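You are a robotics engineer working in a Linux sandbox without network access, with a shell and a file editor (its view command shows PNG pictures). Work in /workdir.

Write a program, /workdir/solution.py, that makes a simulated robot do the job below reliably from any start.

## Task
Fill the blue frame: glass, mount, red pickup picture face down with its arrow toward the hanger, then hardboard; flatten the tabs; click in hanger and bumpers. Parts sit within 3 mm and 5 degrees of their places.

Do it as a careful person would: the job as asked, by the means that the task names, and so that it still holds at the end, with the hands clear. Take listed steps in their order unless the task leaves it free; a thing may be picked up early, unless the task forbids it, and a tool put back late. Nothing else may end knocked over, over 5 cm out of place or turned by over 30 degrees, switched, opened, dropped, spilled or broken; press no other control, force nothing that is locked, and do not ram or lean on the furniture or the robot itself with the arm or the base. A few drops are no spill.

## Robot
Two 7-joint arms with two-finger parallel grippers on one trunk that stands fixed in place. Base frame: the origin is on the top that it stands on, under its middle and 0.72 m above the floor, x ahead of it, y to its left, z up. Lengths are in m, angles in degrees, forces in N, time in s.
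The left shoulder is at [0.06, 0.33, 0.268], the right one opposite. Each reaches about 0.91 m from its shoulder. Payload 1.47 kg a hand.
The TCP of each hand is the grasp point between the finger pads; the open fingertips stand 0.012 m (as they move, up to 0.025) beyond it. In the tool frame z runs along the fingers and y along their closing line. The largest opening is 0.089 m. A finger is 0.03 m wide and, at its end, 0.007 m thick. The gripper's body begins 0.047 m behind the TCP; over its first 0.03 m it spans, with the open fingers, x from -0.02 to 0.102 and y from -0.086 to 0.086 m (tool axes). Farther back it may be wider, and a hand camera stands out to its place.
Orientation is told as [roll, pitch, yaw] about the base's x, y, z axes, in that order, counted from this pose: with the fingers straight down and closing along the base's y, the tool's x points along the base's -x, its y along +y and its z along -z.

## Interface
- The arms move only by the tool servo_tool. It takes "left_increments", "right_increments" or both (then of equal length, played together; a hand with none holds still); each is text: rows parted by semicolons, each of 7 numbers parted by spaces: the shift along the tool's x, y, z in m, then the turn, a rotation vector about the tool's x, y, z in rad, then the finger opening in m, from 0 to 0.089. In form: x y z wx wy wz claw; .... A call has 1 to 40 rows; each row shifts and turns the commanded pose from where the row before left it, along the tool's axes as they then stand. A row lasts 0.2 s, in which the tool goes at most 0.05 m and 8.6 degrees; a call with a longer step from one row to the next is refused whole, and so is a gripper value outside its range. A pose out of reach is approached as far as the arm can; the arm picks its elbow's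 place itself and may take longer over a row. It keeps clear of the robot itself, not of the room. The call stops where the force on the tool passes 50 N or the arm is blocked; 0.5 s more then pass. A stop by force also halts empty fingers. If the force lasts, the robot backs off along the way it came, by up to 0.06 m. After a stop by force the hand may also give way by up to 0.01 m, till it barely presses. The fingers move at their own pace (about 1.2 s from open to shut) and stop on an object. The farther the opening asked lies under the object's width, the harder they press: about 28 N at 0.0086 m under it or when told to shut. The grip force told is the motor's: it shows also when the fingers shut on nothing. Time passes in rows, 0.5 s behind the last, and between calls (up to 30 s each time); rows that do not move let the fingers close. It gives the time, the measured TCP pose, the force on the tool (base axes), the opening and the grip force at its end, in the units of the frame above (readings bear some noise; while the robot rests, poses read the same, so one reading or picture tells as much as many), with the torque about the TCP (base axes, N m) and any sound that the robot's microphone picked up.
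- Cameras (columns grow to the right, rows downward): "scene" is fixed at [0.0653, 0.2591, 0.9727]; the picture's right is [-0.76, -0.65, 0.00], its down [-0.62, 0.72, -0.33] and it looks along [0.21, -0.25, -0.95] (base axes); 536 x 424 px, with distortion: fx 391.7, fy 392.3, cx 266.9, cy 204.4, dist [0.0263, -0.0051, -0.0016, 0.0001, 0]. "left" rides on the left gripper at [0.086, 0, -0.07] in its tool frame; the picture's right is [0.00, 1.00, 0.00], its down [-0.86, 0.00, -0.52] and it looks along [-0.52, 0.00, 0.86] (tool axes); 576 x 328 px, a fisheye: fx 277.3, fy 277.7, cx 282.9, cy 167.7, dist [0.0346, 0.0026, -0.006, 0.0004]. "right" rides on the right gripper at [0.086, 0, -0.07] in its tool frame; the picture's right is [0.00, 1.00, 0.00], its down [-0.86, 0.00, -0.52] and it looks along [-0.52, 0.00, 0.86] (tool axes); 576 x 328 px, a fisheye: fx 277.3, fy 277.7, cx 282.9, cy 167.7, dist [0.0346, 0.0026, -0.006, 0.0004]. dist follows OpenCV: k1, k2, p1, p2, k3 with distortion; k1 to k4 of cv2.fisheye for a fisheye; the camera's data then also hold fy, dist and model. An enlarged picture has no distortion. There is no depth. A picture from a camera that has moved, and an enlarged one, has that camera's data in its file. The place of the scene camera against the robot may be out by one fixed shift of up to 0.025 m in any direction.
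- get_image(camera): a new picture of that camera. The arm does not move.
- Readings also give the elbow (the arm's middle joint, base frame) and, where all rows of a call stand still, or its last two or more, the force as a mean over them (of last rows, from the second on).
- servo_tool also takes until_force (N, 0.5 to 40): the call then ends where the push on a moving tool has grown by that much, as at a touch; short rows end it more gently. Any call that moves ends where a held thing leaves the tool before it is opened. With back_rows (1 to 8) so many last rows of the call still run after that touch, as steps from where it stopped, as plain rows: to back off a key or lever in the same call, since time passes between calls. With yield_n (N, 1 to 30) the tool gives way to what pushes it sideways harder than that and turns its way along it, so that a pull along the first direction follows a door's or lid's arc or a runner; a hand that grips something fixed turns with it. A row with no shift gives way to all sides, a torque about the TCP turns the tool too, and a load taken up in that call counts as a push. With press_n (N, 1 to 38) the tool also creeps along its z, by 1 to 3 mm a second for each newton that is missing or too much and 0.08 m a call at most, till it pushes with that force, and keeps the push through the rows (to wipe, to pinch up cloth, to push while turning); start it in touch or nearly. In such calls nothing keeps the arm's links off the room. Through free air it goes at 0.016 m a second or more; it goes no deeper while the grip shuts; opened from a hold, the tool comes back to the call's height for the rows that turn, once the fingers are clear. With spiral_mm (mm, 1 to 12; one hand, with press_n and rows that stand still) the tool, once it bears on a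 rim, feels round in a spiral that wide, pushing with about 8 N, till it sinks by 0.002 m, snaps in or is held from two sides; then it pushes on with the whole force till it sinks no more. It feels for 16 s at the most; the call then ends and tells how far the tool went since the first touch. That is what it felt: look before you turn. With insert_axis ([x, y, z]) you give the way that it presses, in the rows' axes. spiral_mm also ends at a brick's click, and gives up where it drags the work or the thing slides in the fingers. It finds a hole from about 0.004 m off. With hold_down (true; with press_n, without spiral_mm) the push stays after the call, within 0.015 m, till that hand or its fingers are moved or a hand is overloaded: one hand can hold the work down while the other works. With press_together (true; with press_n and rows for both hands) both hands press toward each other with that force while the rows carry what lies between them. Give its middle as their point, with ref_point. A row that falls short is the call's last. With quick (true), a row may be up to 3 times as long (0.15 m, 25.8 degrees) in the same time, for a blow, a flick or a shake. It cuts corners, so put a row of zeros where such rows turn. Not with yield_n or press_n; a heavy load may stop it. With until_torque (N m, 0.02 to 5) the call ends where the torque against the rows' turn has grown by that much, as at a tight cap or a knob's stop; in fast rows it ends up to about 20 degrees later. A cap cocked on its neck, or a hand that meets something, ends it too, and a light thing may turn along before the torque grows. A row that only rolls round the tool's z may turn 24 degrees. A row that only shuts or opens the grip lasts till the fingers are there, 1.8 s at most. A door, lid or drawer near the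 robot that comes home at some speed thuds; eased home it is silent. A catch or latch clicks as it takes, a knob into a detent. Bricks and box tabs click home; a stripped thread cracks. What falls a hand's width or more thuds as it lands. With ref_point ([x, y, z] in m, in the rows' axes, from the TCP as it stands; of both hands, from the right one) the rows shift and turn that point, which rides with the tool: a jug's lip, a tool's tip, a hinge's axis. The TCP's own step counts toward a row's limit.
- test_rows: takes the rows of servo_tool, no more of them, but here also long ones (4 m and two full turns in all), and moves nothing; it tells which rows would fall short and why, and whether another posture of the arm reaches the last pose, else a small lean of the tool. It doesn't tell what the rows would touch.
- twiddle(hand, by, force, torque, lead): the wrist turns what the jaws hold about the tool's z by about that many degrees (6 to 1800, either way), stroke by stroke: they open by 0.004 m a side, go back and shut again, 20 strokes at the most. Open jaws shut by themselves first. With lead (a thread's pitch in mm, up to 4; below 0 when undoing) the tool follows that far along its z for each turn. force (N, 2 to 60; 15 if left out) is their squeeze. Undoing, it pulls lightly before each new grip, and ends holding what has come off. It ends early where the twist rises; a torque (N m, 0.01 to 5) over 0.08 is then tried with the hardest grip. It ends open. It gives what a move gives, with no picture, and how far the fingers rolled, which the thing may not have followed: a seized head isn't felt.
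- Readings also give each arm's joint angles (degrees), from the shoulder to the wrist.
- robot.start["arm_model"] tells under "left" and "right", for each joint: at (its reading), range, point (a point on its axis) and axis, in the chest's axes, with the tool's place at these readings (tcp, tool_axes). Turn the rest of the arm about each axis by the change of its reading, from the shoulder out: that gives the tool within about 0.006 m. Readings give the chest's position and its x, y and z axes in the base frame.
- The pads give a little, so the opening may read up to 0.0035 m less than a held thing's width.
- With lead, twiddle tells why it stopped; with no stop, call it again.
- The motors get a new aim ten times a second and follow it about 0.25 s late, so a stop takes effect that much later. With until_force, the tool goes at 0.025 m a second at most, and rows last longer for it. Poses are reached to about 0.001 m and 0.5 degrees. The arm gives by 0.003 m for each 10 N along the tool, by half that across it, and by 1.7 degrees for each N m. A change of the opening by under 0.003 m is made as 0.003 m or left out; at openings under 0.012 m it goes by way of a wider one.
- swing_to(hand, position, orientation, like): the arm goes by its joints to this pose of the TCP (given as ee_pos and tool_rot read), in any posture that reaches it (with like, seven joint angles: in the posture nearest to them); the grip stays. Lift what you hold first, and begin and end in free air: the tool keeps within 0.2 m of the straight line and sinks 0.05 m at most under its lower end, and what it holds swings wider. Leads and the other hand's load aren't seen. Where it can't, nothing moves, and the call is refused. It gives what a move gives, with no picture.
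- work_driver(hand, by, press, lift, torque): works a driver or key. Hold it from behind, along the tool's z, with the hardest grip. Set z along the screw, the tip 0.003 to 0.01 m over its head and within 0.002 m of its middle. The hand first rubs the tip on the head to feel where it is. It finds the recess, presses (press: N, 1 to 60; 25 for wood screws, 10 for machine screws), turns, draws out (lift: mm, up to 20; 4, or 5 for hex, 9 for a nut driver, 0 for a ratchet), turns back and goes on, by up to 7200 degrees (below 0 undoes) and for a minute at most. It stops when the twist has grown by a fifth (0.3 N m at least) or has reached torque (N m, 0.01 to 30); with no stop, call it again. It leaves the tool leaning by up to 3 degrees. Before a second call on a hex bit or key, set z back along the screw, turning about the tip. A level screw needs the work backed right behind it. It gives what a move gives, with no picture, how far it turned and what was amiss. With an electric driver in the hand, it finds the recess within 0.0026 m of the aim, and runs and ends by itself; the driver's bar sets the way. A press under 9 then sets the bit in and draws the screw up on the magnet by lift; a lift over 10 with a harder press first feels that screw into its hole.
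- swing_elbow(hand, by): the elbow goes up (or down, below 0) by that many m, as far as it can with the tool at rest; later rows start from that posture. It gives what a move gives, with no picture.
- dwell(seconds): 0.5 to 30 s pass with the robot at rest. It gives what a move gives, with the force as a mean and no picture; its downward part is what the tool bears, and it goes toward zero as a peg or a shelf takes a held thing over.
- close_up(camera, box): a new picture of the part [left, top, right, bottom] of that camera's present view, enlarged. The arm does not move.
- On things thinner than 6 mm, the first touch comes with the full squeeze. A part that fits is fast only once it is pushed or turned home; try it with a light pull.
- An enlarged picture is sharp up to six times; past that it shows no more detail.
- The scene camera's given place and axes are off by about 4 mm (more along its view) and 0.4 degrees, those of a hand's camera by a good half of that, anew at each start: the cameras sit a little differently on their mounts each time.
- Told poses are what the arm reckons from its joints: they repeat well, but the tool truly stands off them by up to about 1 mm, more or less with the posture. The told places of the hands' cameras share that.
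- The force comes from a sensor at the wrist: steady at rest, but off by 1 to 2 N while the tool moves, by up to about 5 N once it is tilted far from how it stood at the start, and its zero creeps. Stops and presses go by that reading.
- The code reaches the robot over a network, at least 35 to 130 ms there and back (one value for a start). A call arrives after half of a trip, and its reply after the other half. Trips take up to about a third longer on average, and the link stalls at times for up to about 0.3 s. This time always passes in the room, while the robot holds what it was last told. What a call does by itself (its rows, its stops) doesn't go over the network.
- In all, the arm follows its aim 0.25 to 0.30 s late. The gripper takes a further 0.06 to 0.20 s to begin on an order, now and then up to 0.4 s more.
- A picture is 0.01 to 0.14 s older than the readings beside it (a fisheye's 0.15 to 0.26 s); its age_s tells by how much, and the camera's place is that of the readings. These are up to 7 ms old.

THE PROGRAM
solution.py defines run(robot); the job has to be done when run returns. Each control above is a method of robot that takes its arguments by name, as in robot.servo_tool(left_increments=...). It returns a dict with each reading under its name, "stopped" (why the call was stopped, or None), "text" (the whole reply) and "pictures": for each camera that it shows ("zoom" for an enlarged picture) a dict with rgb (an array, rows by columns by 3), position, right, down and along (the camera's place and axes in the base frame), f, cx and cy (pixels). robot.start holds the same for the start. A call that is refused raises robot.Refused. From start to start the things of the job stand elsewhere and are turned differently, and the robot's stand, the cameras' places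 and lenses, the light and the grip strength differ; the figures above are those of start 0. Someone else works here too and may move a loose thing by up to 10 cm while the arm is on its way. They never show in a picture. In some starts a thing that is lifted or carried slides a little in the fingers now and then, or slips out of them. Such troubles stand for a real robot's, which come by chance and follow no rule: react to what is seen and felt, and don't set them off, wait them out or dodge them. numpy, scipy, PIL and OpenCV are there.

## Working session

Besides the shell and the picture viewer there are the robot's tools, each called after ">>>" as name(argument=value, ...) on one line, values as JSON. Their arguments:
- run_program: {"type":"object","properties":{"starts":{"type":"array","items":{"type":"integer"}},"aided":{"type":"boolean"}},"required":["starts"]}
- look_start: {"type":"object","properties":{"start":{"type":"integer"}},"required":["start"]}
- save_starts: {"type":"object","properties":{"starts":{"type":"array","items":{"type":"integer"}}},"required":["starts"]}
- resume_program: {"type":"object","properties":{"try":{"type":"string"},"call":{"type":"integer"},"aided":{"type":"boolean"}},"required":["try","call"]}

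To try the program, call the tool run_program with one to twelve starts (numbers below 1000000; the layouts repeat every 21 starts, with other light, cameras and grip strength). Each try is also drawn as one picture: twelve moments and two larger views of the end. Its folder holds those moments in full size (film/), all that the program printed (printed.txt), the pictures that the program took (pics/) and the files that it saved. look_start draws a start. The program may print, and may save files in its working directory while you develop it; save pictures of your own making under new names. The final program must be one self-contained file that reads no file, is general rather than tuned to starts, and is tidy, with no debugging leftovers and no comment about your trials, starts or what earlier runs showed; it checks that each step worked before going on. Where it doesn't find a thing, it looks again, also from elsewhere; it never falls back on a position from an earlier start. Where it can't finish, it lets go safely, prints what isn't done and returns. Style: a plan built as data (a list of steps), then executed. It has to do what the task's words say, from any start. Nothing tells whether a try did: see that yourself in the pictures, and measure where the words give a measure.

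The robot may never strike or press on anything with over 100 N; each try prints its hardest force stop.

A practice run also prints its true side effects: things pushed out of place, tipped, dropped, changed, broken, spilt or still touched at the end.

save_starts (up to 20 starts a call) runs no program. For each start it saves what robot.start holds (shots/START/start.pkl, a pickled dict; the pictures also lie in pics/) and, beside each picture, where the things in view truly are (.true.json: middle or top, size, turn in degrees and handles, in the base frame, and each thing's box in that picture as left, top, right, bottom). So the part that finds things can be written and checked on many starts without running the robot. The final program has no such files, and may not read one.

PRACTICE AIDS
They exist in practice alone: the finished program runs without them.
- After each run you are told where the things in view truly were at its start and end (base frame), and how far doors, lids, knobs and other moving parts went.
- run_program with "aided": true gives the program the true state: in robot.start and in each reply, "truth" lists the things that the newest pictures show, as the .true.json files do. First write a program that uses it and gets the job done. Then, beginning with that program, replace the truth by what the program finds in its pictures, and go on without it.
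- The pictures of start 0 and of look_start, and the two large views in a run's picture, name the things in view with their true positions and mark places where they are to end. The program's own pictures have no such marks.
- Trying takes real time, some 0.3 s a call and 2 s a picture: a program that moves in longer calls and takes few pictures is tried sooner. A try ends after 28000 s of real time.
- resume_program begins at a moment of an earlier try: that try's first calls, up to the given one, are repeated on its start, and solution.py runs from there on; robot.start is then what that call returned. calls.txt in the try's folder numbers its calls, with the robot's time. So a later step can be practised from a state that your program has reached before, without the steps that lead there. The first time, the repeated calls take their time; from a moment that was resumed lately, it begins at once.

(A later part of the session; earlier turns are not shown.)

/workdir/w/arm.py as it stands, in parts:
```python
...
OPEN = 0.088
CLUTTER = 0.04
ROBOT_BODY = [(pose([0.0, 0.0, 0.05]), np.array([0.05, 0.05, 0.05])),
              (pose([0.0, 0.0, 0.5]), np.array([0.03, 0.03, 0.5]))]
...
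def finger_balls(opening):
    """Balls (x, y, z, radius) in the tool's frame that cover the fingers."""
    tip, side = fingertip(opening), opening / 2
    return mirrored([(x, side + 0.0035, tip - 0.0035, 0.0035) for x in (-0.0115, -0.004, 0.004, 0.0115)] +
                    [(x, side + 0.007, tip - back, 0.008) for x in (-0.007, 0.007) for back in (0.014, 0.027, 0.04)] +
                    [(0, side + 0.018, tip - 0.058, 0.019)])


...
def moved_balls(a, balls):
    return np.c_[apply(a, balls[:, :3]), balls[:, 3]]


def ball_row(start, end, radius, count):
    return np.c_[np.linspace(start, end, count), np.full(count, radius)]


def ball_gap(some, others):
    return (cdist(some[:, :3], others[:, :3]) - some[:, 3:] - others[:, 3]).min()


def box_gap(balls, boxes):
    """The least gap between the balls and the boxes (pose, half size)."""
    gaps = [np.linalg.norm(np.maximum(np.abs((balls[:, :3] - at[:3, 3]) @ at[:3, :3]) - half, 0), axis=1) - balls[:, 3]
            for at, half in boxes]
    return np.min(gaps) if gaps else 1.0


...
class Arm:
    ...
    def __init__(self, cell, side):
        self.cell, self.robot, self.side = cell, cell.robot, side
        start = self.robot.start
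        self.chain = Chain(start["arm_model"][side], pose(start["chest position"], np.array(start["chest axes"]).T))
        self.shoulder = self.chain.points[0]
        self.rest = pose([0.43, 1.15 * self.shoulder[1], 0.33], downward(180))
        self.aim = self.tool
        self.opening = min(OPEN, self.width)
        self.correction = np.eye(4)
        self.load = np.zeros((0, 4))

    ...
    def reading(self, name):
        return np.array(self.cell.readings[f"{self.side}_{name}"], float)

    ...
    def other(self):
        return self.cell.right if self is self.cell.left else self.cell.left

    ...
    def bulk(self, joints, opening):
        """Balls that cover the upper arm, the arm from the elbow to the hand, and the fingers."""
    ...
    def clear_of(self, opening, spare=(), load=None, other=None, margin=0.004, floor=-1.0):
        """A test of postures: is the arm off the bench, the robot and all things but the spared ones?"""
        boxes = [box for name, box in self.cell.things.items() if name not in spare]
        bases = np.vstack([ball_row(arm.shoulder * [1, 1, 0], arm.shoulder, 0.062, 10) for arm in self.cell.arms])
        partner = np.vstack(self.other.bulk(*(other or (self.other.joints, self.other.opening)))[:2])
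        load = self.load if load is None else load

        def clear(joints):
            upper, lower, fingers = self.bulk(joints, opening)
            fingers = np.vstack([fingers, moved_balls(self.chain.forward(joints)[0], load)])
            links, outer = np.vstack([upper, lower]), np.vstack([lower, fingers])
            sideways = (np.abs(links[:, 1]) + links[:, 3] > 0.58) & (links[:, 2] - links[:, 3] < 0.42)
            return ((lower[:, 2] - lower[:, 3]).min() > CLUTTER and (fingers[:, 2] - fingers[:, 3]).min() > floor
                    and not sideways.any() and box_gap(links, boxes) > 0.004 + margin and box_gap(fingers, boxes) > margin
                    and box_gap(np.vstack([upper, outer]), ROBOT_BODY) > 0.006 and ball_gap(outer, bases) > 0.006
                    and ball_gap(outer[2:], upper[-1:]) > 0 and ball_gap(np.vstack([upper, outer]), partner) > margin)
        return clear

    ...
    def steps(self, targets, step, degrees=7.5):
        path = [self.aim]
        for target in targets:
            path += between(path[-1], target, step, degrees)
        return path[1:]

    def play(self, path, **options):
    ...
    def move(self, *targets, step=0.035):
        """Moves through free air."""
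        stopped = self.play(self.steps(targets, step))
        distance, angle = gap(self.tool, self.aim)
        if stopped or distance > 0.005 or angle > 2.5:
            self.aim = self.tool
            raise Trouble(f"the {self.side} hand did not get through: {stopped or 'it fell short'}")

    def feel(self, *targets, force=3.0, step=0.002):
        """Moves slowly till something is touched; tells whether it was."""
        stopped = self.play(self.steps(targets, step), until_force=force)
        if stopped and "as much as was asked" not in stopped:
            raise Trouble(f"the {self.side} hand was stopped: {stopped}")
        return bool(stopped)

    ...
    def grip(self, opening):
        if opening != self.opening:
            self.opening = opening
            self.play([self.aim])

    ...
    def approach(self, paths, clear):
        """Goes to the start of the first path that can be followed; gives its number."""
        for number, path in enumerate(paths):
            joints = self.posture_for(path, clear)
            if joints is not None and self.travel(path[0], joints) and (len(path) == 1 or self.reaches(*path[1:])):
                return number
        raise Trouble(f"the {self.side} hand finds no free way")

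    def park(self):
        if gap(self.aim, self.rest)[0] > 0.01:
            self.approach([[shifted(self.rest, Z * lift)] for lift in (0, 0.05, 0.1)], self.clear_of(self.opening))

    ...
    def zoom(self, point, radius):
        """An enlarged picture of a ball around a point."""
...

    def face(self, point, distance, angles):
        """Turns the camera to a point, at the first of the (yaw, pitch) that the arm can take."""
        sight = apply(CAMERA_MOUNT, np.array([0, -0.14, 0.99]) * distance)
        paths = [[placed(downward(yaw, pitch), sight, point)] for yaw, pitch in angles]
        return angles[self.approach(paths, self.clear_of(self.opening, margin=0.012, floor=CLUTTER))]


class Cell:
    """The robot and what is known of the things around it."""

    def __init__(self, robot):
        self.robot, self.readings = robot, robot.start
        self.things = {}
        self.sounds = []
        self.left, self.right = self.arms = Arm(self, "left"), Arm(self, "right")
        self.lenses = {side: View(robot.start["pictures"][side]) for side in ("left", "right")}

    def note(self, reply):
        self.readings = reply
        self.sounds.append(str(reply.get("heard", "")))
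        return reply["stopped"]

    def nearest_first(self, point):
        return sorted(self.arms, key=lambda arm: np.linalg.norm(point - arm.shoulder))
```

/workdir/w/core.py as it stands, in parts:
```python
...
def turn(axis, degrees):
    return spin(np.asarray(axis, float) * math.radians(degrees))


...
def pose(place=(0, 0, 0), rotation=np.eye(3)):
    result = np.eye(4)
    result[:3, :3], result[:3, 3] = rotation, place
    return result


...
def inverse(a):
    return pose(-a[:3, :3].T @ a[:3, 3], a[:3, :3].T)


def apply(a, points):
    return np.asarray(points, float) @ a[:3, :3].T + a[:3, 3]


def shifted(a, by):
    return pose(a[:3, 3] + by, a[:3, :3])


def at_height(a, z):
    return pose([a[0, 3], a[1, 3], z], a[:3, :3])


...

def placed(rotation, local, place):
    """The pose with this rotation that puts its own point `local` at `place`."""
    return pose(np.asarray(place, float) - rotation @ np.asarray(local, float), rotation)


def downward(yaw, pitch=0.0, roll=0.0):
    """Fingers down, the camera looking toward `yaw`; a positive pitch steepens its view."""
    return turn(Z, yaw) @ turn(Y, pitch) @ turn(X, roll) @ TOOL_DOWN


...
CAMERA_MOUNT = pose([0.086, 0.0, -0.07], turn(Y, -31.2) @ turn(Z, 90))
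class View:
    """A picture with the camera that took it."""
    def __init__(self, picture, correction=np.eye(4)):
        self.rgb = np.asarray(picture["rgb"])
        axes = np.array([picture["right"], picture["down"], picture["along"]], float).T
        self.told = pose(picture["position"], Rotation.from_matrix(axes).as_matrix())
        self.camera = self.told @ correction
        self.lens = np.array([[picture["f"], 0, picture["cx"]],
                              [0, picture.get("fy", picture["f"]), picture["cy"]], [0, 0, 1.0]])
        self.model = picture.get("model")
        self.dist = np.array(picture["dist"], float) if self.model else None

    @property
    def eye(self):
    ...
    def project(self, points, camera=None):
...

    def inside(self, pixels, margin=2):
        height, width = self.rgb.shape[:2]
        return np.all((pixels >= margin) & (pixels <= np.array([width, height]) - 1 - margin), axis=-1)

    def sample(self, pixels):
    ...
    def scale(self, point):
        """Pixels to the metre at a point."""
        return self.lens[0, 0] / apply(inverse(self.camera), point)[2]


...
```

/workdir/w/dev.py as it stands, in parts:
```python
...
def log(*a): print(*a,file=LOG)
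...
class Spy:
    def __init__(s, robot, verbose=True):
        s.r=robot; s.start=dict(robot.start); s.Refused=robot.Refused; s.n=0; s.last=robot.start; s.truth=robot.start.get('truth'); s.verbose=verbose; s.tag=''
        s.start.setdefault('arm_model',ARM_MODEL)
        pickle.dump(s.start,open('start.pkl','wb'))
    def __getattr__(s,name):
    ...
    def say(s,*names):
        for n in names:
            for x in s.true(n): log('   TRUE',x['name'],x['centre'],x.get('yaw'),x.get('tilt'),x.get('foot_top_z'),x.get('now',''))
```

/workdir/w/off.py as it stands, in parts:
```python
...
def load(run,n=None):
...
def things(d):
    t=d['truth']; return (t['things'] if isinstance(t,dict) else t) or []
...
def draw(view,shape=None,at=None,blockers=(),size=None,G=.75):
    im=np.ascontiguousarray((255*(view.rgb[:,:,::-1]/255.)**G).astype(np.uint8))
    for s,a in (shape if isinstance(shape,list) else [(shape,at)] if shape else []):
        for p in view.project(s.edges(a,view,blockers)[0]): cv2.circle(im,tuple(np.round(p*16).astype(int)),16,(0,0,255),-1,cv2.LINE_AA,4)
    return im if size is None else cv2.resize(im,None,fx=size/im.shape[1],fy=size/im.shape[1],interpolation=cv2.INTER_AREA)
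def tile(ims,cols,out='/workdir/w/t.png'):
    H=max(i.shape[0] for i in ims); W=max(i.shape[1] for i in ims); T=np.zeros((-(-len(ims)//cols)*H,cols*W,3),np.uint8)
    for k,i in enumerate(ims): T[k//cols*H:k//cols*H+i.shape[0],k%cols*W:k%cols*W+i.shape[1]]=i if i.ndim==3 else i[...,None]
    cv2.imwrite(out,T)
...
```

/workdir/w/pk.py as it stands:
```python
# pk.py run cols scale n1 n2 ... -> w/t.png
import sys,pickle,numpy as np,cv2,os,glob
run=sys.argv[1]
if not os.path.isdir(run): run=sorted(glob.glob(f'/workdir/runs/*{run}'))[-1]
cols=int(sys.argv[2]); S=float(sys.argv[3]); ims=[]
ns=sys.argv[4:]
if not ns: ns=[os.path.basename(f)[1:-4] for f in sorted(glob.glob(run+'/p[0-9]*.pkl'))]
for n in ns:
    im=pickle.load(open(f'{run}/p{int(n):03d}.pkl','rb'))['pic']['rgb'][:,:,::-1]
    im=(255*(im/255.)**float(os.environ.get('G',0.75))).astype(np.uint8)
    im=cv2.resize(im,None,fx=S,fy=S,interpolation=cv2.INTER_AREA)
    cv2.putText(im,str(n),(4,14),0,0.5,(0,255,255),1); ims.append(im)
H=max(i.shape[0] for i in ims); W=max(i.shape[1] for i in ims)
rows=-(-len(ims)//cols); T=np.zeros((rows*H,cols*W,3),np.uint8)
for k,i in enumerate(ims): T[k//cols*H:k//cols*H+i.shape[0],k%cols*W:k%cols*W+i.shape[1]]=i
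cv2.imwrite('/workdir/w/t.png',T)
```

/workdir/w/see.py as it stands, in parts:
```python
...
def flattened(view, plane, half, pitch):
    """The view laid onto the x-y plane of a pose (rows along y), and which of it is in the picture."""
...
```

```bash
cd /workdir; python - <<'E'
s=open('w/core.py').read()
s=s.replace('''        self.dist = np.array(picture["dist"], float) if self.model else None
''','''        self.dist = np.array(picture["dist"], float) if self.model else None
        self.free = np.ones(self.rgb.shape[:2], np.uint8)
''')
s=s.replace('''    def inside(self, pixels, margin=2):
        height, width = self.rgb.shape[:2]
        return np.all((pixels >= margin) & (pixels <= np.array([width, height]) - 1 - margin), axis=-1)
''','''    def leave_out(self, balls):
        """Marks what lies behind these balls (x, y, z, radius) as unseen."""
        for ball in balls:
            middle, radius = self.project(ball[:3]), 1.3 * ball[3] * self.scale(ball[:3])
            if 0 < radius < 400 and np.abs(middle).max() < 2000:
                cv2.circle(self.free, middle.astype(int).tolist(), int(radius), 0, -1)
        return self

    def inside(self, pixels, margin=2):
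        bounded = np.clip(pixels, margin, np.array(self.free.shape[::-1]) - 1 - margin)
        return np.all(bounded == pixels, axis=-1) & (self.free[bounded[..., 1].astype(int), bounded[..., 0].astype(int)] > 0)
''')
s=s.replace('''def placed(rotation''','''def basis(y, z):
    """The rotation with these y and z axes."""
    return np.array([np.cross(y, z), y, z]).T


def placed(rotation''')
open('w/core.py','w').write(s)

s=open('w/arm.py').read()
a=s.index('    def face(self'); b=s.index('class Cell')
s=s[:a]+'''    def look(self, point, radius, distance, angles, aside=0.0):
        """Pictures a place from the first of the (yaw, pitch) that the arm can take."""
        sight = apply(CAMERA_MOUNT, np.array([aside, -0.14, 0.99]) * distance)
        screens = np.vstack([self.cell.bases, *self.other.bulk(self.other.joints, self.other.opening)[:2]])

        def paths():
            for yaw, pitch in angles:
                at = placed(downward(yaw, pitch), sight, point)
                line = ball_row(point, apply(at, CAMERA_MOUNT[:3, 3]), 0.008, 20)[2:]
                if ball_gap(line, screens) > 0 and box_gap(line, ROBOT_BODY) > 0:
                    yield [at]
        self.approach(paths(), self.clear_of(self.opening, margin=0.012, floor=CLUTTER))
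        return self.zoom(point, radius).leave_out(moved_balls(self.tool, finger_balls(self.opening)))


'''+s[b:]
s=s.replace('''        bases = np.vstack([ball_row(arm.shoulder * [1, 1, 0], arm.shoulder, 0.062, 10) for arm in self.cell.arms])
''','').replace('ball_gap(outer, bases)','ball_gap(outer, self.cell.bases)')
s=s.replace('''        self.lenses =''','''        self.bases = np.vstack([ball_row(arm.shoulder * [1, 1, 0], arm.shoulder, 0.062, 10) for arm in self.arms])
        self.lenses =''')
s=s.replace('''        """Goes to the start of the first path that can be followed; gives its number."""
        for number, path in enumerate(paths):''','''        """Goes to the start of the first path that can be followed; gives that path."""
        for path in paths:''').replace("                return number\n","                return path\n")
s=s.replace('''        self.shoulder = self.chain.points[0]
''','''        self.shoulder = self.chain.points[0]
        self.sign = np.sign(self.shoulder[1])
''')
open('w/arm.py','w').write(s)
E
cat > w/c2.py <<'E'
def near(yaw,pitch):
    return [(yaw+d,pitch+e) for e in (0,10,-10) for d in (0,20,-20,40,-40)]
def run(robot):
    robot=Spy(robot); c=Cell(robot)
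    c.things['unknown']=(pose([0.25,0,0]),np.array([0.3,0.6,0.14]))
    for a in c.arms: a.grip(OPEN); a.park()
    a=c.left
    robot.tag='rack'
    for yaw in (180,0):
        a.look(np.array([0.275,0.285,0.09]),0.125,0.33,[(yaw+d,p) for p in (7,0,14) for d in (0,20,-20,40,-40)])
    for yaw in (180,0):
        a.look(np.array([0.256,0.285,0.07]),0.1,0.3,[(yaw+d,p) for p in (7,0,14) for d in (0,20,-20,40,-40)])
E
cat w/core.py w/arm.py w/dev.py w/c2.py > solution.py
```

```text
(no output)
```

>>> run_program(starts=[1,2])

```text
start 1: the program ran to its end; ended at 23 s after 10 calls; force stops 0; side effects: none; picture: runs/020_start1/film.png
truly, at the start (base frame, m): blue frame middle [0.291, 0.015, 0.011], turned 90.0 degrees; glass pane middle [0.332, 0.285, 0.069], turned 90.0 degrees; window mount middle [0.294, 0.285, 0.069], turned 90.0 degrees; red pickup picture middle [0.256, 0.285, 0.069], turned 90.0 degrees; small hardboard back middle [0.218, 0.285, 0.069], turned 90.0 degrees; wall bumper middle [0.413, -0.022, 0.008], turned -126.0 degrees; wall bumper middle [0.175, -0.276, 0.008], turned 2.0 degrees; wall bumper middle [0.328, -0.33, 0.008], turned -95.0 degrees; wall bumper middle [0.382, -0.18, 0.008], turned -19.0 degrees; brass hanger middle [0.117, 0.066, 0.006], turned 112.0 degrees; right steel tab middle [0.291, 0.108, 0.026], turned to 100.0 degrees (shut 0.0, open 100.0); left steel tab middle [0.292, -0.078, 0.026], turned to 100.0 degrees (shut 0.0, open 100.0); far right steel tab middle [0.223, 0.064, 0.026], turned to 100.0 degrees (shut 0.0, open 100.0); far left steel tab middle [0.224, -0.036, 0.026], turned to 100.0 degrees (shut 0.0, open 100.0)
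truly, at the end (base frame, m): blue frame middle [0.291, 0.015, 0.011], turned 90.0 degrees; glass pane middle [0.332, 0.285, 0.069], turned 90.0 degrees; window mount middle [0.294, 0.285, 0.069], turned 90.0 degrees; red pickup picture middle [0.256, 0.285, 0.069], turned 90.0 degrees; small hardboard back middle [0.218, 0.285, 0.069], turned 90.0 degrees; wall bumper middle [0.413, -0.022, 0.008], turned -126.0 degrees; wall bumper middle [0.175, -0.276, 0.008], turned 2.0 degrees; wall bumper middle [0.328, -0.33, 0.008], turned -95.0 degrees; wall bumper middle [0.382, -0.18, 0.008], turned -19.0 degrees; brass hanger middle [0.117, 0.066, 0.006], turned 112.0 degrees; right steel tab middle [0.291, 0.108, 0.026], turned to 100.0 degrees (shut 0.0, open 100.0); far right steel tab middle [0.223, 0.064, 0.026], turned to 100.0 degrees (shut 0.0, open 100.0); scrap tray middle [0.29, -0.5, 0.013], turned 90.0 degrees; far left steel tab middle [0.224, -0.036, 0.026], turned to 100.0 degrees (shut 0.0, open 100.0); spray bottle middle [-0.02, 0.61, 0.275], turned 160.0 degrees; left steel tab middle [0.292, -0.078, 0.026], turned to 100.0 degrees (shut 0.0, open 100.0)
truly, parts that move: right steel tab turns from 0 (shut) to 100 (open) degrees: 100 at the start, 100 to 100 on the way, 100 at the end; left steel tab turns from 0 (shut) to 100 (open) degrees: 100 at the start, 100 to 100 on the way, 100 at the end; far right steel tab turns from 0 (shut) to 100 (open) degrees: 100 at the start, 100 to 100 on the way, 100 at the end; far left steel tab turns from 0 (shut) to 100 (open) degrees: 100 at the start, 100 to 100 on the way, 100 at the end

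start 2: the program ran to its end; ended at 24 s after 10 calls; force stops 0; side effects: none; picture: runs/020_start2/film.png
truly, at the start (base frame, m): blue frame middle [0.262, 0.029, 0.011], turned 111.0 degrees; glass pane middle [0.332, 0.285, 0.069], turned 90.0 degrees; window mount middle [0.294, 0.285, 0.069], turned 90.0 degrees; red pickup picture middle [0.256, 0.285, 0.069], turned 90.0 degrees; small hardboard back middle [0.218, 0.285, 0.069], turned 90.0 degrees; wall bumper middle [0.433, -0.1, 0.008], turned 128.0 degrees; wall bumper middle [0.42, -0.19, 0.008], turned 145.0 degrees; wall bumper middle [0.384, -0.212, 0.008], turned 21.0 degrees; wall bumper middle [0.361, -0.306, 0.008], turned 119.0 degrees; brass hanger middle [0.252, -0.34, 0.006], turned -45.0 degrees; right steel tab middle [0.228, 0.115, 0.026], turned to 100.0 degrees (shut 0.0, open 100.0); left steel tab middle [0.296, -0.058, 0.026], turned to 100.0 degrees (shut 0.0, open 100.0); far left steel tab middle [0.217, -0.042, 0.026], turned to 100.0 degrees (shut 0.0, open 100.0); far right steel tab middle [0.181, 0.051, 0.026], turned to 100.0 degrees (shut 0.0, open 100.0)
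truly, at the end (base frame, m): blue frame middle [0.262, 0.029, 0.011], turned 111.0 degrees; glass pane middle [0.332, 0.285, 0.069], turned 90.0 degrees; window mount middle [0.294, 0.285, 0.069], turned 90.0 degrees; red pickup picture middle [0.256, 0.285, 0.069], turned 90.0 degrees; small hardboard back middle [0.218, 0.285, 0.069], turned 90.0 degrees; wall bumper middle [0.433, -0.1, 0.008], turned 128.0 degrees; wall bumper middle [0.42, -0.19, 0.008], turned 145.0 degrees; wall bumper middle [0.384, -0.212, 0.008], turned 21.0 degrees; wall bumper middle [0.361, -0.306, 0.008], turned 119.0 degrees; brass hanger middle [0.252, -0.34, 0.006], turned -45.0 degrees; right steel tab middle [0.228, 0.115, 0.026], turned to 100.0 degrees (shut 0.0, open 100.0); far right steel tab middle [0.181, 0.051, 0.026], turned to 100.0 degrees (shut 0.0, open 100.0); scrap tray middle [0.29, -0.5, 0.013], turned 90.0 degrees; far left steel tab middle [0.217, -0.042, 0.026], turned to 100.0 degrees (shut 0.0, open 100.0); spray bottle middle [-0.02, 0.61, 0.275], turned 160.0 degrees; left steel tab middle [0.296, -0.058, 0.026], turned to 100.0 degrees (shut 0.0, open 100.0)
truly, parts that move: right steel tab turns from 0 (shut) to 100 (open) degrees: 100 at the start, 100 to 100 on the way, 100 at the end; left steel tab turns from 0 (shut) to 100 (open) degrees: 100 at the start, 100 to 100 on the way, 100 at the end; far left steel tab turns from 0 (shut) to 100 (open) degrees: 100 at the start, 100 to 100 on the way, 100 at the end; far right steel tab turns from 0 (shut) to 100 (open) degrees: 100 at the start, 100 to 100 on the way, 100 at the end
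```

```bash
cd /workdir; cat runs/020_start1/log.txt | cut -c1-200; python - <<'E'
exec(open('/workdir/w/off.py').read())
P=load('020_start1'); ims=[]
for d in P: ims.append(draw(View(d['pic']),size=400))
for d in P:
    v=View(d['pic']); c,seen,_=flattened(v,pose([0.256,0.285,0.069],basis(-Z,X)),(0.1,0.075),0.0005)
    ims.append((255*(c[...,::-1]/255)**.75).astype(np.uint8)[:,:400])
tile(ims,4)
E
```

```text
#1 4 sw l [429.8 379.5 329.9] [   0    0 -180] F [0.2 0.2 0.1] w 88.9 q [ -5 -21  -2 121  -1  80  -7]   
#2 7 sw r [ 429.6 -379.3  330. ] [   0    0 -180] F [-0.1  0.6  0. ] w 88.9 q [ -7 -21  -1 121   0  80  -7]   
#3 9 sw l [289.8 284.5 326.8] [   0    7 -180] F [0.  0.2 0. ] w 88.9 q [ 13 -55   0 144  -2  85  13]   
#4 pic left [183, 28, 384, 229] rack
#5 14 sw l [260.7 285.1 326.9] [0 7 0] F [ 0.  -0.2  0.1] w 88.9 q [  13  -48   -1  138    1   97 -168]   
#6 pic left [182, 28, 383, 229] rack
#7 18 sw l [262.6 285.4 278.6] [  0   7 180] F [0.  0.  0.1] w 88.9 q [ 14 -64   0 155  -2  82  14]   
#8 pic left [194, 39, 372, 218] rack
#9 23 sw l [249.3 284.7 278.3] [0 7 0] F [-0.1 -0.1  0.1] w 88.9 q [  14  -53   -2  148    0   91 -167]   
#10 pic left [195, 39, 373, 218] rack
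```

View /workdir/w/t.png

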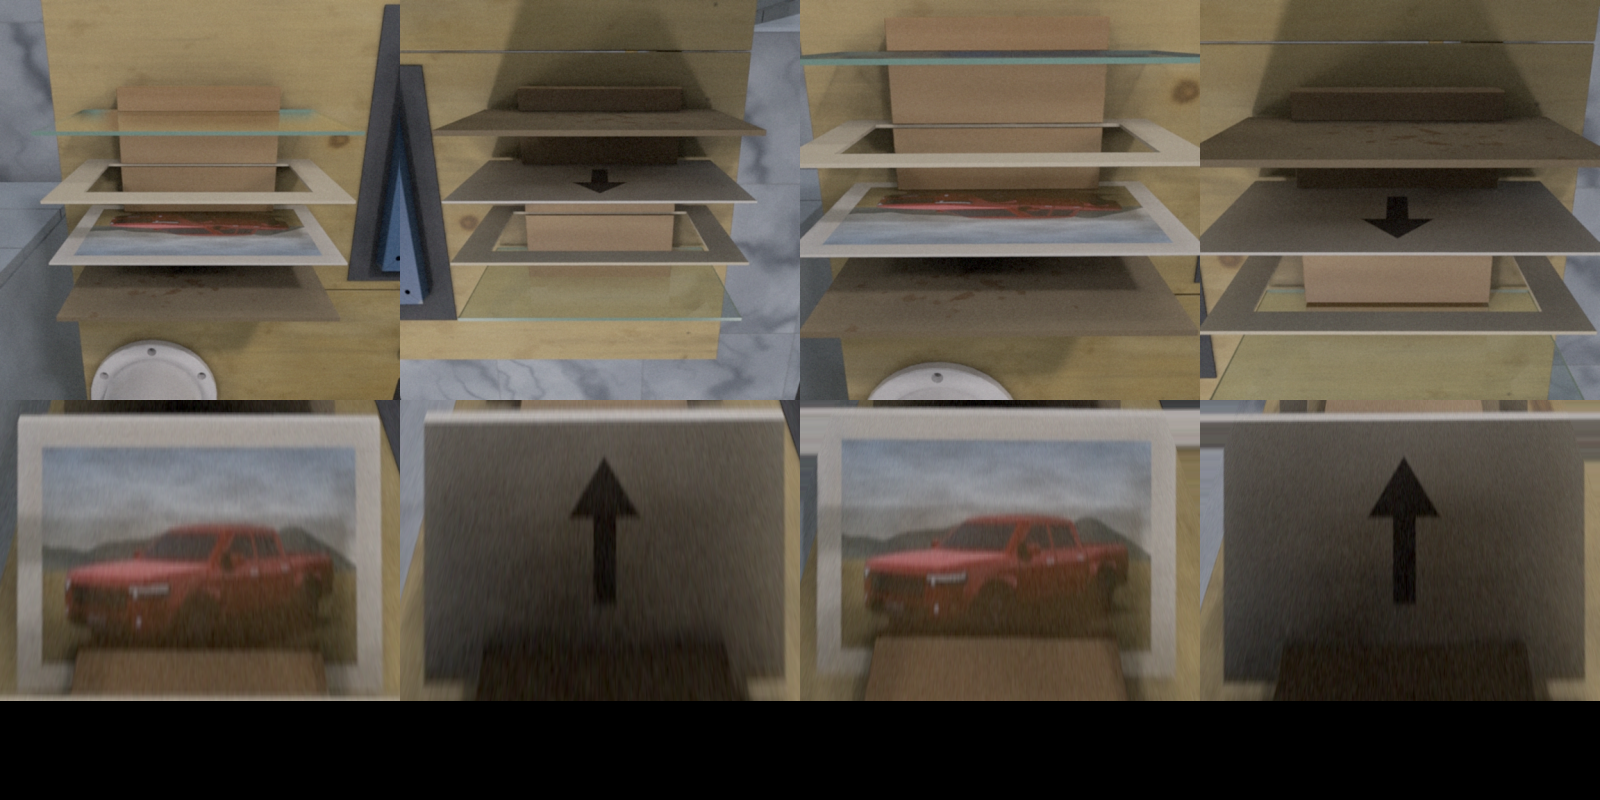

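>>> run_program(starts=[0], aided=true)

```text
start 0: the program ran to its end; ended at 117 s after 64 calls; force stops 0; side effects: fp glass is still touched; picture: runs/021_start0/film.png
truly, at the start (base frame, m): blue frame middle [0.3, 0.075, 0.011], turned 179.0 degrees; glass pane middle [0.332, 0.285, 0.069], turned 90.0 degrees; window mount middle [0.294, 0.285, 0.069], turned 90.0 degrees; red pickup picture middle [0.256, 0.285, 0.069], turned 90.0 degrees; small hardboard back middle [0.218, 0.285, 0.069], turned 90.0 degrees; wall bumper middle [0.144, -0.129, 0.008], turned -71.0 degrees; wall bumper middle [0.31, -0.356, 0.008], turned 170.0 degrees; wall bumper middle [0.133, -0.286, 0.008], turned 4.0 degrees; wall bumper middle [0.369, -0.196, 0.008], turned 125.0 degrees; brass hanger middle [0.391, -0.16, 0.006], turned -6.0 degrees; near left steel tab middle [0.352, 0.142, 0.026], turned to 100.0 degrees (shut 0.0, open 100.0); near right steel tab middle [0.252, 0.144, 0.026], turned to 100.0 degrees (shut 0.0, open 100.0); far right steel tab middle [0.248, 0.009, 0.026], turned to 100.0 degrees (shut 0.0, open 100.0); right steel tab middle [0.207, 0.077, 0.026], turned to 100.0 degrees (shut 0.0, open 100.0)
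truly, at the end (base frame, m): blue frame middle [0.3, 0.075, 0.011], turned 179.0 degrees; glass pane middle [0.301, 0.104, 0.076], turned -2.0 degrees; window mount middle [0.294, 0.285, 0.069], turned 90.0 degrees; red pickup picture middle [0.256, 0.285, 0.069], turned 90.0 degrees; small hardboard back middle [0.218, 0.285, 0.069], turned 90.0 degrees; wall bumper middle [0.144, -0.129, 0.008], turned -71.0 degrees; wall bumper middle [0.31, -0.356, 0.008], turned 170.0 degrees; wall bumper middle [0.133, -0.286, 0.008], turned 4.0 degrees; wall bumper middle [0.369, -0.196, 0.008], turned 125.0 degrees; brass hanger middle [0.391, -0.16, 0.006], turned -6.0 degrees; far right steel tab middle [0.248, 0.009, 0.026], turned to 100.0 degrees (shut 0.0, open 100.0); far left steel tab middle [0.348, 0.006, 0.026], turned to 100.0 degrees (shut 0.0, open 100.0); near right steel tab middle [0.252, 0.144, 0.026], turned to 100.0 degrees (shut 0.0, open 100.0); near left steel tab middle [0.352, 0.142, 0.026], turned to 100.0 degrees (shut 0.0, open 100.0); right steel tab middle [0.207, 0.077, 0.026], turned to 100.0 degrees (shut 0.0, open 100.0); left steel tab middle [0.393, 0.073, 0.026], turned to 100.0 degrees (shut 0.0, open 100.0)
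truly, parts that move: near left steel tab turns from 0 (shut) to 100 (open) degrees: 100 at the start, 100 to 100 on the way, 100 at the end; near right steel tab turns from 0 (shut) to 100 (open) degrees: 100 at the start, 100 to 100 on the way, 100 at the end; far right steel tab turns from 0 (shut) to 100 (open) degrees: 100 at the start, 100 to 100 on the way, 100 at the end; right steel tab turns from 0 (shut) to 100 (open) degrees: 100 at the start, 100 to 100 on the way, 100 at the end; far left steel tab turns from 0 (shut) to 100 (open) degrees: 100 at the start, 100 to 100 on the way, 100 at the end; left steel tab turns from 0 (shut) to 100 (open) degrees: 100 at the start, 100 to 100 on the way, 100 at the end
FAILED lay_sheet ['glass'] Trouble('the glass does not come to stand in the recess')
```

```bash
cd /workdir; cat > w/lg.sh <<'E'
#!/bin/bash
# lg.sh RUN [pattern] : the log's notes (no pattern) or its matching lines
R=$(ls -d /workdir/runs/*$1 | tail -1)
if [ -z "$2" ]; then grep -v -E '^#|^  File|^    |^Traceback' $R/log.txt; else sed 's/ q \[[^]]*\]//' $R/log.txt | sed -n "$2"; fi | sed -E 's/ +/ /g; s/array//g; s/np.float64//g' | cut -c1-${W:-240}
E
w/lg.sh 021_start0; w/lg.sh 021_start0 '/STEP 4/,$p' | grep -v '^ '; python - <<'E'
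exec(open('/workdir/w/off.py').read())
P=load('021_start0'); tile([draw(View(d['pic']),size=576) for d in P[-2:]],2)
E
```

```text
STEP 0 find_frame [] call 0 t 0.0
STEP 1 calibrate ['right'] call 3 t 6.8
CAL right [300.23 74.3 20.01 -0.1 -0.06 -1.48] [-2. 3.89 1.05 -0.18 0.08 0.15] True [6, 5, 6, 6, 6]
STEP 2 calibrate ['left'] call 23 t 40.8
CAL left [300.44 74.64 19.97 -0.05 -0.08 -1.52] [ 1.25 -1.51 4.36 0.01 0.05 0.17] True [6, 5, 6, 6, 6]
STEP 3 find_sheets [] call 44 t 76.2
SHEETS [[157. 154. 147.]
 [161. 152. 131.]
 [ 89. 110. 96.]
 [ 78. 67. 48.]] [0.04, 0.08, 0.12, 0.15, 0.13, 0.11, 0.92, 0.66] [([256.55, 284.33, 133.92, 0. , 0. , 89.89]), ([294.53, 284.44, 133.95, 0. , 0. , 89.94]), ([332.39, 284.39, 134.04, 0. , 0. , 89.96]), ([218.6 , 284.27, 134.24, 0. , 0. , 89
STEP 4 lay_sheet ['glass'] call 48 t 91.3
RACKED glass 0.8091771009865523 [ 0. -0.47 0. 0. 0. 0. ]
INHAND glass 0.71 [-0.44 0.04 -0.19 0. -0.16 -0. ] [-0.55 -0.6 0. 0. -0. -0.04]
STAND glass (-1, 30, 30) True 9.10690735260522
<run_path>.Trouble: the glass does not come to stand in the recess

STEP 4 lay_sheet ['glass'] call 48 t 91.3
#49 93 se l [260.9 284.1 325.5] [0 7 0] F [ 0.5 -0.1 0. ] w 21.6 
#50 96 sw l [332.3 284.5 188.1] [ 0 0 90] F [0.4 0. 0.3] w 21.6 
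#52 pic left [120, 8, 440, 328] lay_sheet glass
RACKED glass 0.8091771009865523 [ 0. -0.47 0. 0. 0. 0. ]
#53 100 se l [332.5 284.4 139.2] [ 0 0 90] F [ 0.2 -0.1 0. ] w 21.3 {'until_force': 4} 
#54 102 se l [332.4 284.4 139.2] [ 0 0 90] F [ 0.1 -0.1 0.2] w 2.0 
#55 103 se l [332.3 284.5 189.3] [ 0 0 90] F [ 0.1 -0.1 -1.1] w 2.0 
#56 106 se l [332.6 94.6 189.6] [ 0 0 90] F [ 0.4 0.1 -1.2] w 2.0 
#57 108 sw l [300.5 64.4 212.6] [30 0 -2] F [ 0.4 -0.3 -1.4] w 2.0 
#59 110 se l [299.9 63.8 173.3] [30 0 -2] F [ 0.4 -0.1 -1.2] w 2.0 
#61 113 sw r [406.9 -6.9 230.9] [ 0 -35 129] F [-0.1 0.4 -0.2] w 88.7 
#62 pic right [158, 0, 409, 251] lay_sheet glass
INHAND glass 0.71 [-0.44 0.04 -0.19 0. -0.16 -0. ] [-0.55 -0.6 0. 0. -0. -0.04]
#63 115 se l [299.6 69.3 143.3] [30 0 -2] F [ 0.4 0.3 -1.3] w 2.0 
#64 117 se l [299.3 69.4 136.8] [30 0 -2] F [ 0.3 0. -1.4] w 2.0 {'until_force': 2} TOUCH 
STAND glass (-1, 30, 30) True 9.10690735260522
Traceback (most recent call last):
<run_path>.Trouble: the glass does not come to stand in the recess
```

View /workdir/w/t.png

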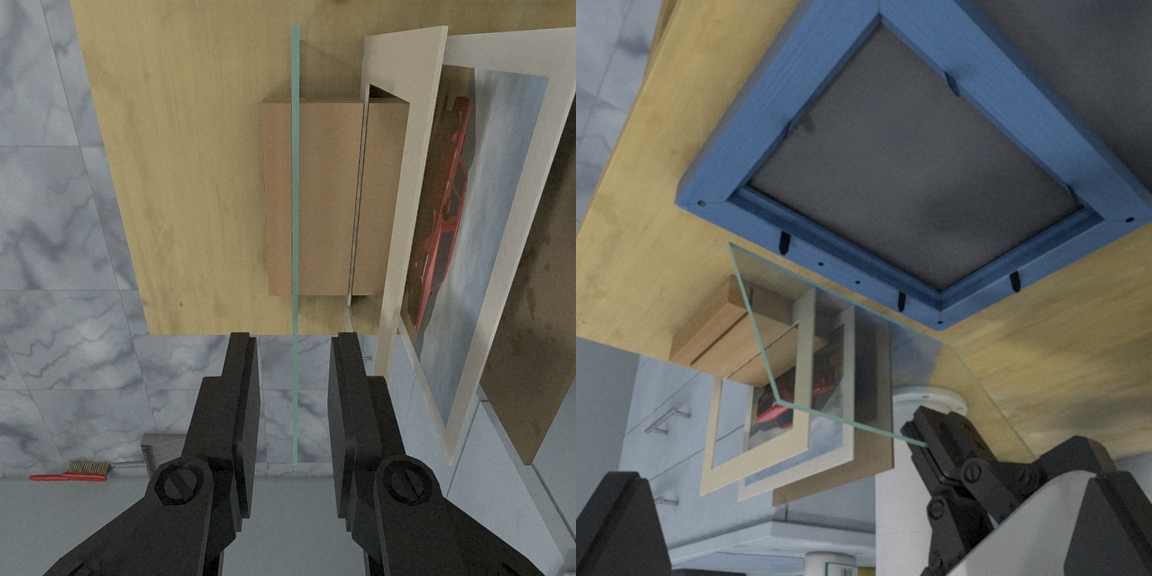

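```bash
cd /workdir; grep -n -A16 "def settle" w/arm0.py; tail -12 runs/021_start0/calls.txt | cut -c1-330; ls runs/021_start0 | head -30 | tr '\n' ' '; python - <<'E'
exec(open('/workdir/w/off.py').read())
d=load('021_start0')[-1]; print({k:v for k,v in d['read'].items() if k.startswith('left')}); print([ (t['name'],t['centre'],t.get('yaw'),t.get('tilt')) for t in things(d) if 'glass' in t['name'] or 'frame' in t['name']])
E
```

```text
67:    def settle(self, target, local=(0, 0, 0), within=0.0003, tries=4):
68-        for _ in range(tries):
69-            tool = self.tool
70-            if np.linalg.norm(apply(tool, local) - apply(target, local)) < within and gap(tool, target)[1] < 0.3:
71-                break
72-            self.move(self.aim @ inverse(tool) @ target)
73-
74-    def wide(self):
75-        return View(self.robot.get_image(camera=self.side)["pictures"][self.side], self.correction)
76-
77-    def zoom(self, box):
78-        return View(self.robot.close_up(camera=self.side, box=[int(round(v)) for v in box])["pictures"]["zoom"], self.correction)
79-
80-
81-class Cell:
82-    def __init__(self, robot):
83-        self.robot, self.readings = robot, robot.start
53 100.0 s servo_tool
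54 101.7 s servo_tool
55 103.3 s servo_tool
56 106.0 s servo_tool
57 108.1 s swing_to
58 108.2 s test_rows
59 110.0 s servo_tool
60 110.0 s test_rows
61 113.3 s swing_to
62 113.6 s close_up
63 114.9 s servo_tool
64 116.6 s servo_tool
calls.txt film film.png log.txt p003.pkl p005.pkl p007.pkl p009.pkl p011.pkl p013.pkl p015.pkl p017.pkl p019.pkl p021.pkl p023.pkl p026.pkl p028.pkl p030.pkl p032.pkl p034.pkl p036.pkl p038.pkl p040.pkl p042.pkl p044.pkl p046.pkl p048.pkl p052.pkl p062.pkl pics {'left_ee_pos': [0.3, 0.0639, 0.1732], 'left_tool_rot': [29.9, 0.0, -1.7], 'left_contact_force': [0.2, -0.1, -1.2], 'left_ft_torque': [-0.01, 0.04, 0.01], 'left_grip_width': 0.002, 'left_gripper_force': 24.9, 'left_joint angles': [51.6, 2.3, 6.7, 123.6, -16.4, 80.2, -116.7], 'left_elbow': [0.0951, 0.2761, 0.5591]}
[('blue frame', [0.3, 0.075, 0.011], 179.0, 0), ('glass pane', [0.302, 0.099, 0.112], -2.0, 120)]
```

```bash
cd /workdir; cat > w/x1.py <<'E'
def run(robot):
    robot=Spy(robot); c=Cell(robot); a=c.left; a.opening=0.0
    F=pose([0.3002,0.0745,0.02],turn(Z,-1.5)); U=F[:3,0]; low=np.array([0,0,0.135])
    def rep(n): log(n,apply(inverse(F),apply(a.tool,low))*1000,a.reading('tool_rot'),a.force)
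    T=a.aim
    for du in (0,-0.001,-0.002,-0.003,0.001,0.002,0.003):
        a.move(shifted(T,U*du)); rep('over %g'%du)
        t=a.feel(shifted(T,U*du-Z*0.02),force=3); rep('  touch %s'%t)
        if du==0: a.zoom(apply(a.tool,[0.09,0,0.135]),0.02); robot.say('glass','frame')
        a.move(at_height(a.aim,T[2,3]))
    robot.say('glass','frame')
E
MAIN=w/x1.py python w/build.py
```

```text
(no output)
```

>>> resume_program(try="021_start0", call=63, aided=true)

```text
start 0: the program crashed; ended at 115 s after 0 calls; force stops 0; side effects: fp glass is still touched; picture: runs/022_start0/film.png
truly, at the start (base frame, m): blue frame middle [0.3, 0.075, 0.011], turned 179.0 degrees; glass pane middle [0.332, 0.285, 0.069], turned 90.0 degrees; window mount middle [0.294, 0.285, 0.069], turned 90.0 degrees; red pickup picture middle [0.256, 0.285, 0.069], turned 90.0 degrees; small hardboard back middle [0.218, 0.285, 0.069], turned 90.0 degrees; wall bumper middle [0.144, -0.129, 0.008], turned -71.0 degrees; wall bumper middle [0.31, -0.356, 0.008], turned 170.0 degrees; wall bumper middle [0.133, -0.286, 0.008], turned 4.0 degrees; wall bumper middle [0.369, -0.196, 0.008], turned 125.0 degrees; brass hanger middle [0.391, -0.16, 0.006], turned -6.0 degrees; near left steel tab middle [0.352, 0.142, 0.026], turned to 100.0 degrees (shut 0.0, open 100.0); near right steel tab middle [0.252, 0.144, 0.026], turned to 100.0 degrees (shut 0.0, open 100.0); far right steel tab middle [0.248, 0.009, 0.026], turned to 100.0 degrees (shut 0.0, open 100.0); right steel tab middle [0.207, 0.077, 0.026], turned to 100.0 degrees (shut 0.0, open 100.0)
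truly, at the end (base frame, m): blue frame middle [0.3, 0.075, 0.011], turned 179.0 degrees; glass pane middle [0.302, 0.104, 0.083], turned -2.0 degrees; window mount middle [0.294, 0.285, 0.069], turned 90.0 degrees; red pickup picture middle [0.256, 0.285, 0.069], turned 90.0 degrees; small hardboard back middle [0.218, 0.285, 0.069], turned 90.0 degrees; wall bumper middle [0.144, -0.129, 0.008], turned -71.0 degrees; wall bumper middle [0.31, -0.356, 0.008], turned 170.0 degrees; wall bumper middle [0.133, -0.286, 0.008], turned 4.0 degrees; wall bumper middle [0.369, -0.196, 0.008], turned 125.0 degrees; brass hanger middle [0.391, -0.16, 0.006], turned -6.0 degrees; far right steel tab middle [0.248, 0.009, 0.026], turned to 100.0 degrees (shut 0.0, open 100.0); far left steel tab middle [0.348, 0.006, 0.026], turned to 100.0 degrees (shut 0.0, open 100.0); right steel tab middle [0.207, 0.077, 0.026], turned to 100.0 degrees (shut 0.0, open 100.0); rag middle [0.005, -0.14, 0.002], its own corners [[0.096, -0.243, 0.001], [0.115, -0.214, 0.003], [-0.101, -0.205, 0.004], [-0.112, -0.21, 0.001]], 50% lying open
truly, parts that move: near left steel tab turns from 0 (shut) to 100 (open) degrees: 100 at the start, 100 to 100 on the way, 100 at the end; near right steel tab turns from 0 (shut) to 100 (open) degrees: 100 at the start, 100 to 100 on the way, 100 at the end; far right steel tab turns from 0 (shut) to 100 (open) degrees: 100 at the start, 100 to 100 on the way, 100 at the end; right steel tab turns from 0 (shut) to 100 (open) degrees: 100 at the start, 100 to 100 on the way, 100 at the end; far left steel tab turns from 0 (shut) to 100 (open) degrees: 100 at the start, 100 to 100 on the way, 100 at the end
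Traceback (most recent call last):
  File "solution.py", line 1214, in run
    robot=Spy(robot); c=Cell(robot); a=c.left; a.opening=0.0
                        ~~~~^^^^^^^
  File "solution.py", line 874, in __init__
    self.lenses = {side: View(robot.start["pictures"][side]) for side in ("left", "right")}
                              ~~~~~~~~~~~~~~~~~~~~~~~^^^^^^
KeyError: 'left'
```

```bash
cd /workdir; python - <<'E'
s=open('w/dev.py').read()
s=s.replace("        pickle.dump(s.start,","""        if 'left' not in (s.start.get('pictures') or {}) or 'right' not in s.start['pictures']:
            s.start['pictures']={h:robot.get_image(camera=h)['pictures'][h] for h in('left','right')}; s.n=2
        pickle.dump(s.start,""")
open('w/dev.py','w').write(s)
E
MAIN=w/x1.py python w/build.py; wc -l w/{core,see,arm,job}.py
```

```text
  241 w/core.py
  332 w/see.py
  309 w/arm.py
  283 w/job.py
 1165 total
```

>>> resume_program(try="021_start0", call=63, aided=true)

```text
start 0: the program ran to its end; ended at 140 s after 24 calls; force stops 0; side effects: fp glass is still touched; picture: runs/023_start0/film.png
truly, at the start (base frame, m): blue frame middle [0.3, 0.075, 0.011], turned 179.0 degrees; glass pane middle [0.332, 0.285, 0.069], turned 90.0 degrees; window mount middle [0.294, 0.285, 0.069], turned 90.0 degrees; red pickup picture middle [0.256, 0.285, 0.069], turned 90.0 degrees; small hardboard back middle [0.218, 0.285, 0.069], turned 90.0 degrees; wall bumper middle [0.144, -0.129, 0.008], turned -71.0 degrees; wall bumper middle [0.31, -0.356, 0.008], turned 170.0 degrees; wall bumper middle [0.133, -0.286, 0.008], turned 4.0 degrees; wall bumper middle [0.369, -0.196, 0.008], turned 125.0 degrees; brass hanger middle [0.391, -0.16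, 0.006], turned -6.0 degrees; near left steel tab middle [0.352, 0.142, 0.026], turned to 100.0 degrees (shut 0.0, open 100.0); near right steel tab middle [0.252, 0.144, 0.026], turned to 100.0 degrees (shut 0.0, open 100.0); far right steel tab middle [0.248, 0.009, 0.026], turned to 100.0 degrees (shut 0.0, open 100.0); right steel tab middle [0.207, 0.077, 0.026], turned to 100.0 degrees (shut 0.0, open 100.0)
truly, at the end (base frame, m): blue frame middle [0.3, 0.075, 0.011], turned 179.0 degrees; glass pane middle [0.305, 0.105, 0.082], turned -2.0 degrees; window mount middle [0.294, 0.285, 0.069], turned 90.0 degrees; red pickup picture middle [0.256, 0.285, 0.069], turned 90.0 degrees; small hardboard back middle [0.218, 0.285, 0.069], turned 90.0 degrees; wall bumper middle [0.144, -0.129, 0.008], turned -71.0 degrees; wall bumper middle [0.31, -0.356, 0.008], turned 170.0 degrees; wall bumper middle [0.133, -0.286, 0.008], turned 4.0 degrees; brass hanger middle [0.391, -0.16, 0.006], turned -6.0 degrees; far left steel tab middle [0.348, 0.006, 0.026], turned to 100.0 degrees (shut 0.0, open 100.0); far right steel tab middle [0.248, 0.009, 0.026], turned to 100.0 degrees (shut 0.0, open 100.0); near left steel tab middle [0.352, 0.142, 0.026], turned to 100.0 degrees (shut 0.0, open 100.0); near right steel tab middle [0.252, 0.144, 0.026], turned to 100.0 degrees (shut 0.0, open 100.0); left steel tab middle [0.393, 0.073, 0.026], turned to 100.0 degrees (shut 0.0, open 100.0); right steel tab middle [0.207, 0.077, 0.026], turned to 100.0 degrees (shut 0.0, open 100.0); rag middle [0.005, -0.14, 0.002], its own corners [[0.096, -0.243, 0.001], [0.115, -0.214, 0.003], [-0.101, -0.205, 0.004], [-0.112, -0.21, 0.001]], 50% lying open
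truly, parts that move: near left steel tab turns from 0 (shut) to 100 (open) degrees: 100 at the start, 100 to 100 on the way, 100 at the end; near right steel tab turns from 0 (shut) to 100 (open) degrees: 100 at the start, 100 to 100 on the way, 100 at the end; far right steel tab turns from 0 (shut) to 100 (open) degrees: 100 at the start, 100 to 100 on the way, 100 at the end; right steel tab turns from 0 (shut) to 100 (open) degrees: 100 at the start, 100 to 100 on the way, 100 at the end; far left steel tab turns from 0 (shut) to 100 (open) degrees: 100 at the start, 100 to 100 on the way, 100 at the end; left steel tab turns from 0 (shut) to 100 (open) degrees: 100 at the start, 100 to 100 on the way, 100 at the end
```

```bash
cd /workdir; w/lg.sh start0; python w/pk.py start0 1 1
```

```text
over 0 [ 0.39 62.28 6.79] [30. -0.4 -1.7] [ 0.5 0. -1.3]
 touch True [ 0.19 62.27 -1.41] [30. -0.4 -1.7] [ 0.1 0. -1.4]
 TRUE glass pane [0.301, 0.104, 0.075] -2.0 120 [0.018, 0.132] 
 TRUE blue frame [0.3, 0.075, 0.011] 179.0 0 [0.002, 0.02] 
over -0.001 [ 0.18 62.47 6.59] [30. -0.4 -1.7] [ 0.3 0.2 -1.4]
 touch True [-0.42 62.77 -9.19] [30.1 -0.3 -1.7] [ 0.5 -0.1 -0.8]
over -0.002 [-1.41 62.33 5.49] [30. -0.4 -1.7] [ 0.3 0. -1.3]
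 touch True [-1.31 62.35 -9.38] [30.2 -0.2 -1.7] [ 0.1 -0.1 -0.3]
over -0.003 [-2.81 61.77 5.94] [29.7 -0.5 -1.7] [ 0.3 0.2 -1.4]
 touch True [-2.84 62.08 0.94] [29.7 -0.5 -1.6] [ 0.1 -0.1 -0.9]
over 0.001 [ 1.98 61.71 5.94] [29.7 -0.5 -1.6] [ 0.2 0.1 -1.4]
 touch True [ 2.71 61.51 -0.14] [29.8 -0.7 -1.7] [ 0. -0.2 -0.5]
over 0.002 [ 1.87 62.63 6.39] [30. -0.2 -1.7] [ 0.3 0.2 -1.7]
 touch True [ 2.65 63.15 0.51] [30.1 -0.3 -1.6] [-0.1 -0.1 -0.6]
over 0.003 [ 2.17 62.84 5.89] [30. -0.2 -1.7] [ 0.2 0. -1.3]
 touch True [ 3.37 62.77 0.53] [30.2 -0.4 -1.6] [ 0.2 0.2 -1.4]
 TRUE glass pane [0.305, 0.105, 0.082] -2.0 120 [0.025, 0.14] 
 TRUE blue frame [0.3, 0.075, 0.011] 179.0 0 [0.002, 0.02] Traceback (most recent call last):
  File "/workdir/w/pk.py", line 13, in <module>
    H=max(i.shape[0] for i in ims); W=max(i.shape[1] for i in ims)
ValueError: max() iterable argument is empty
```

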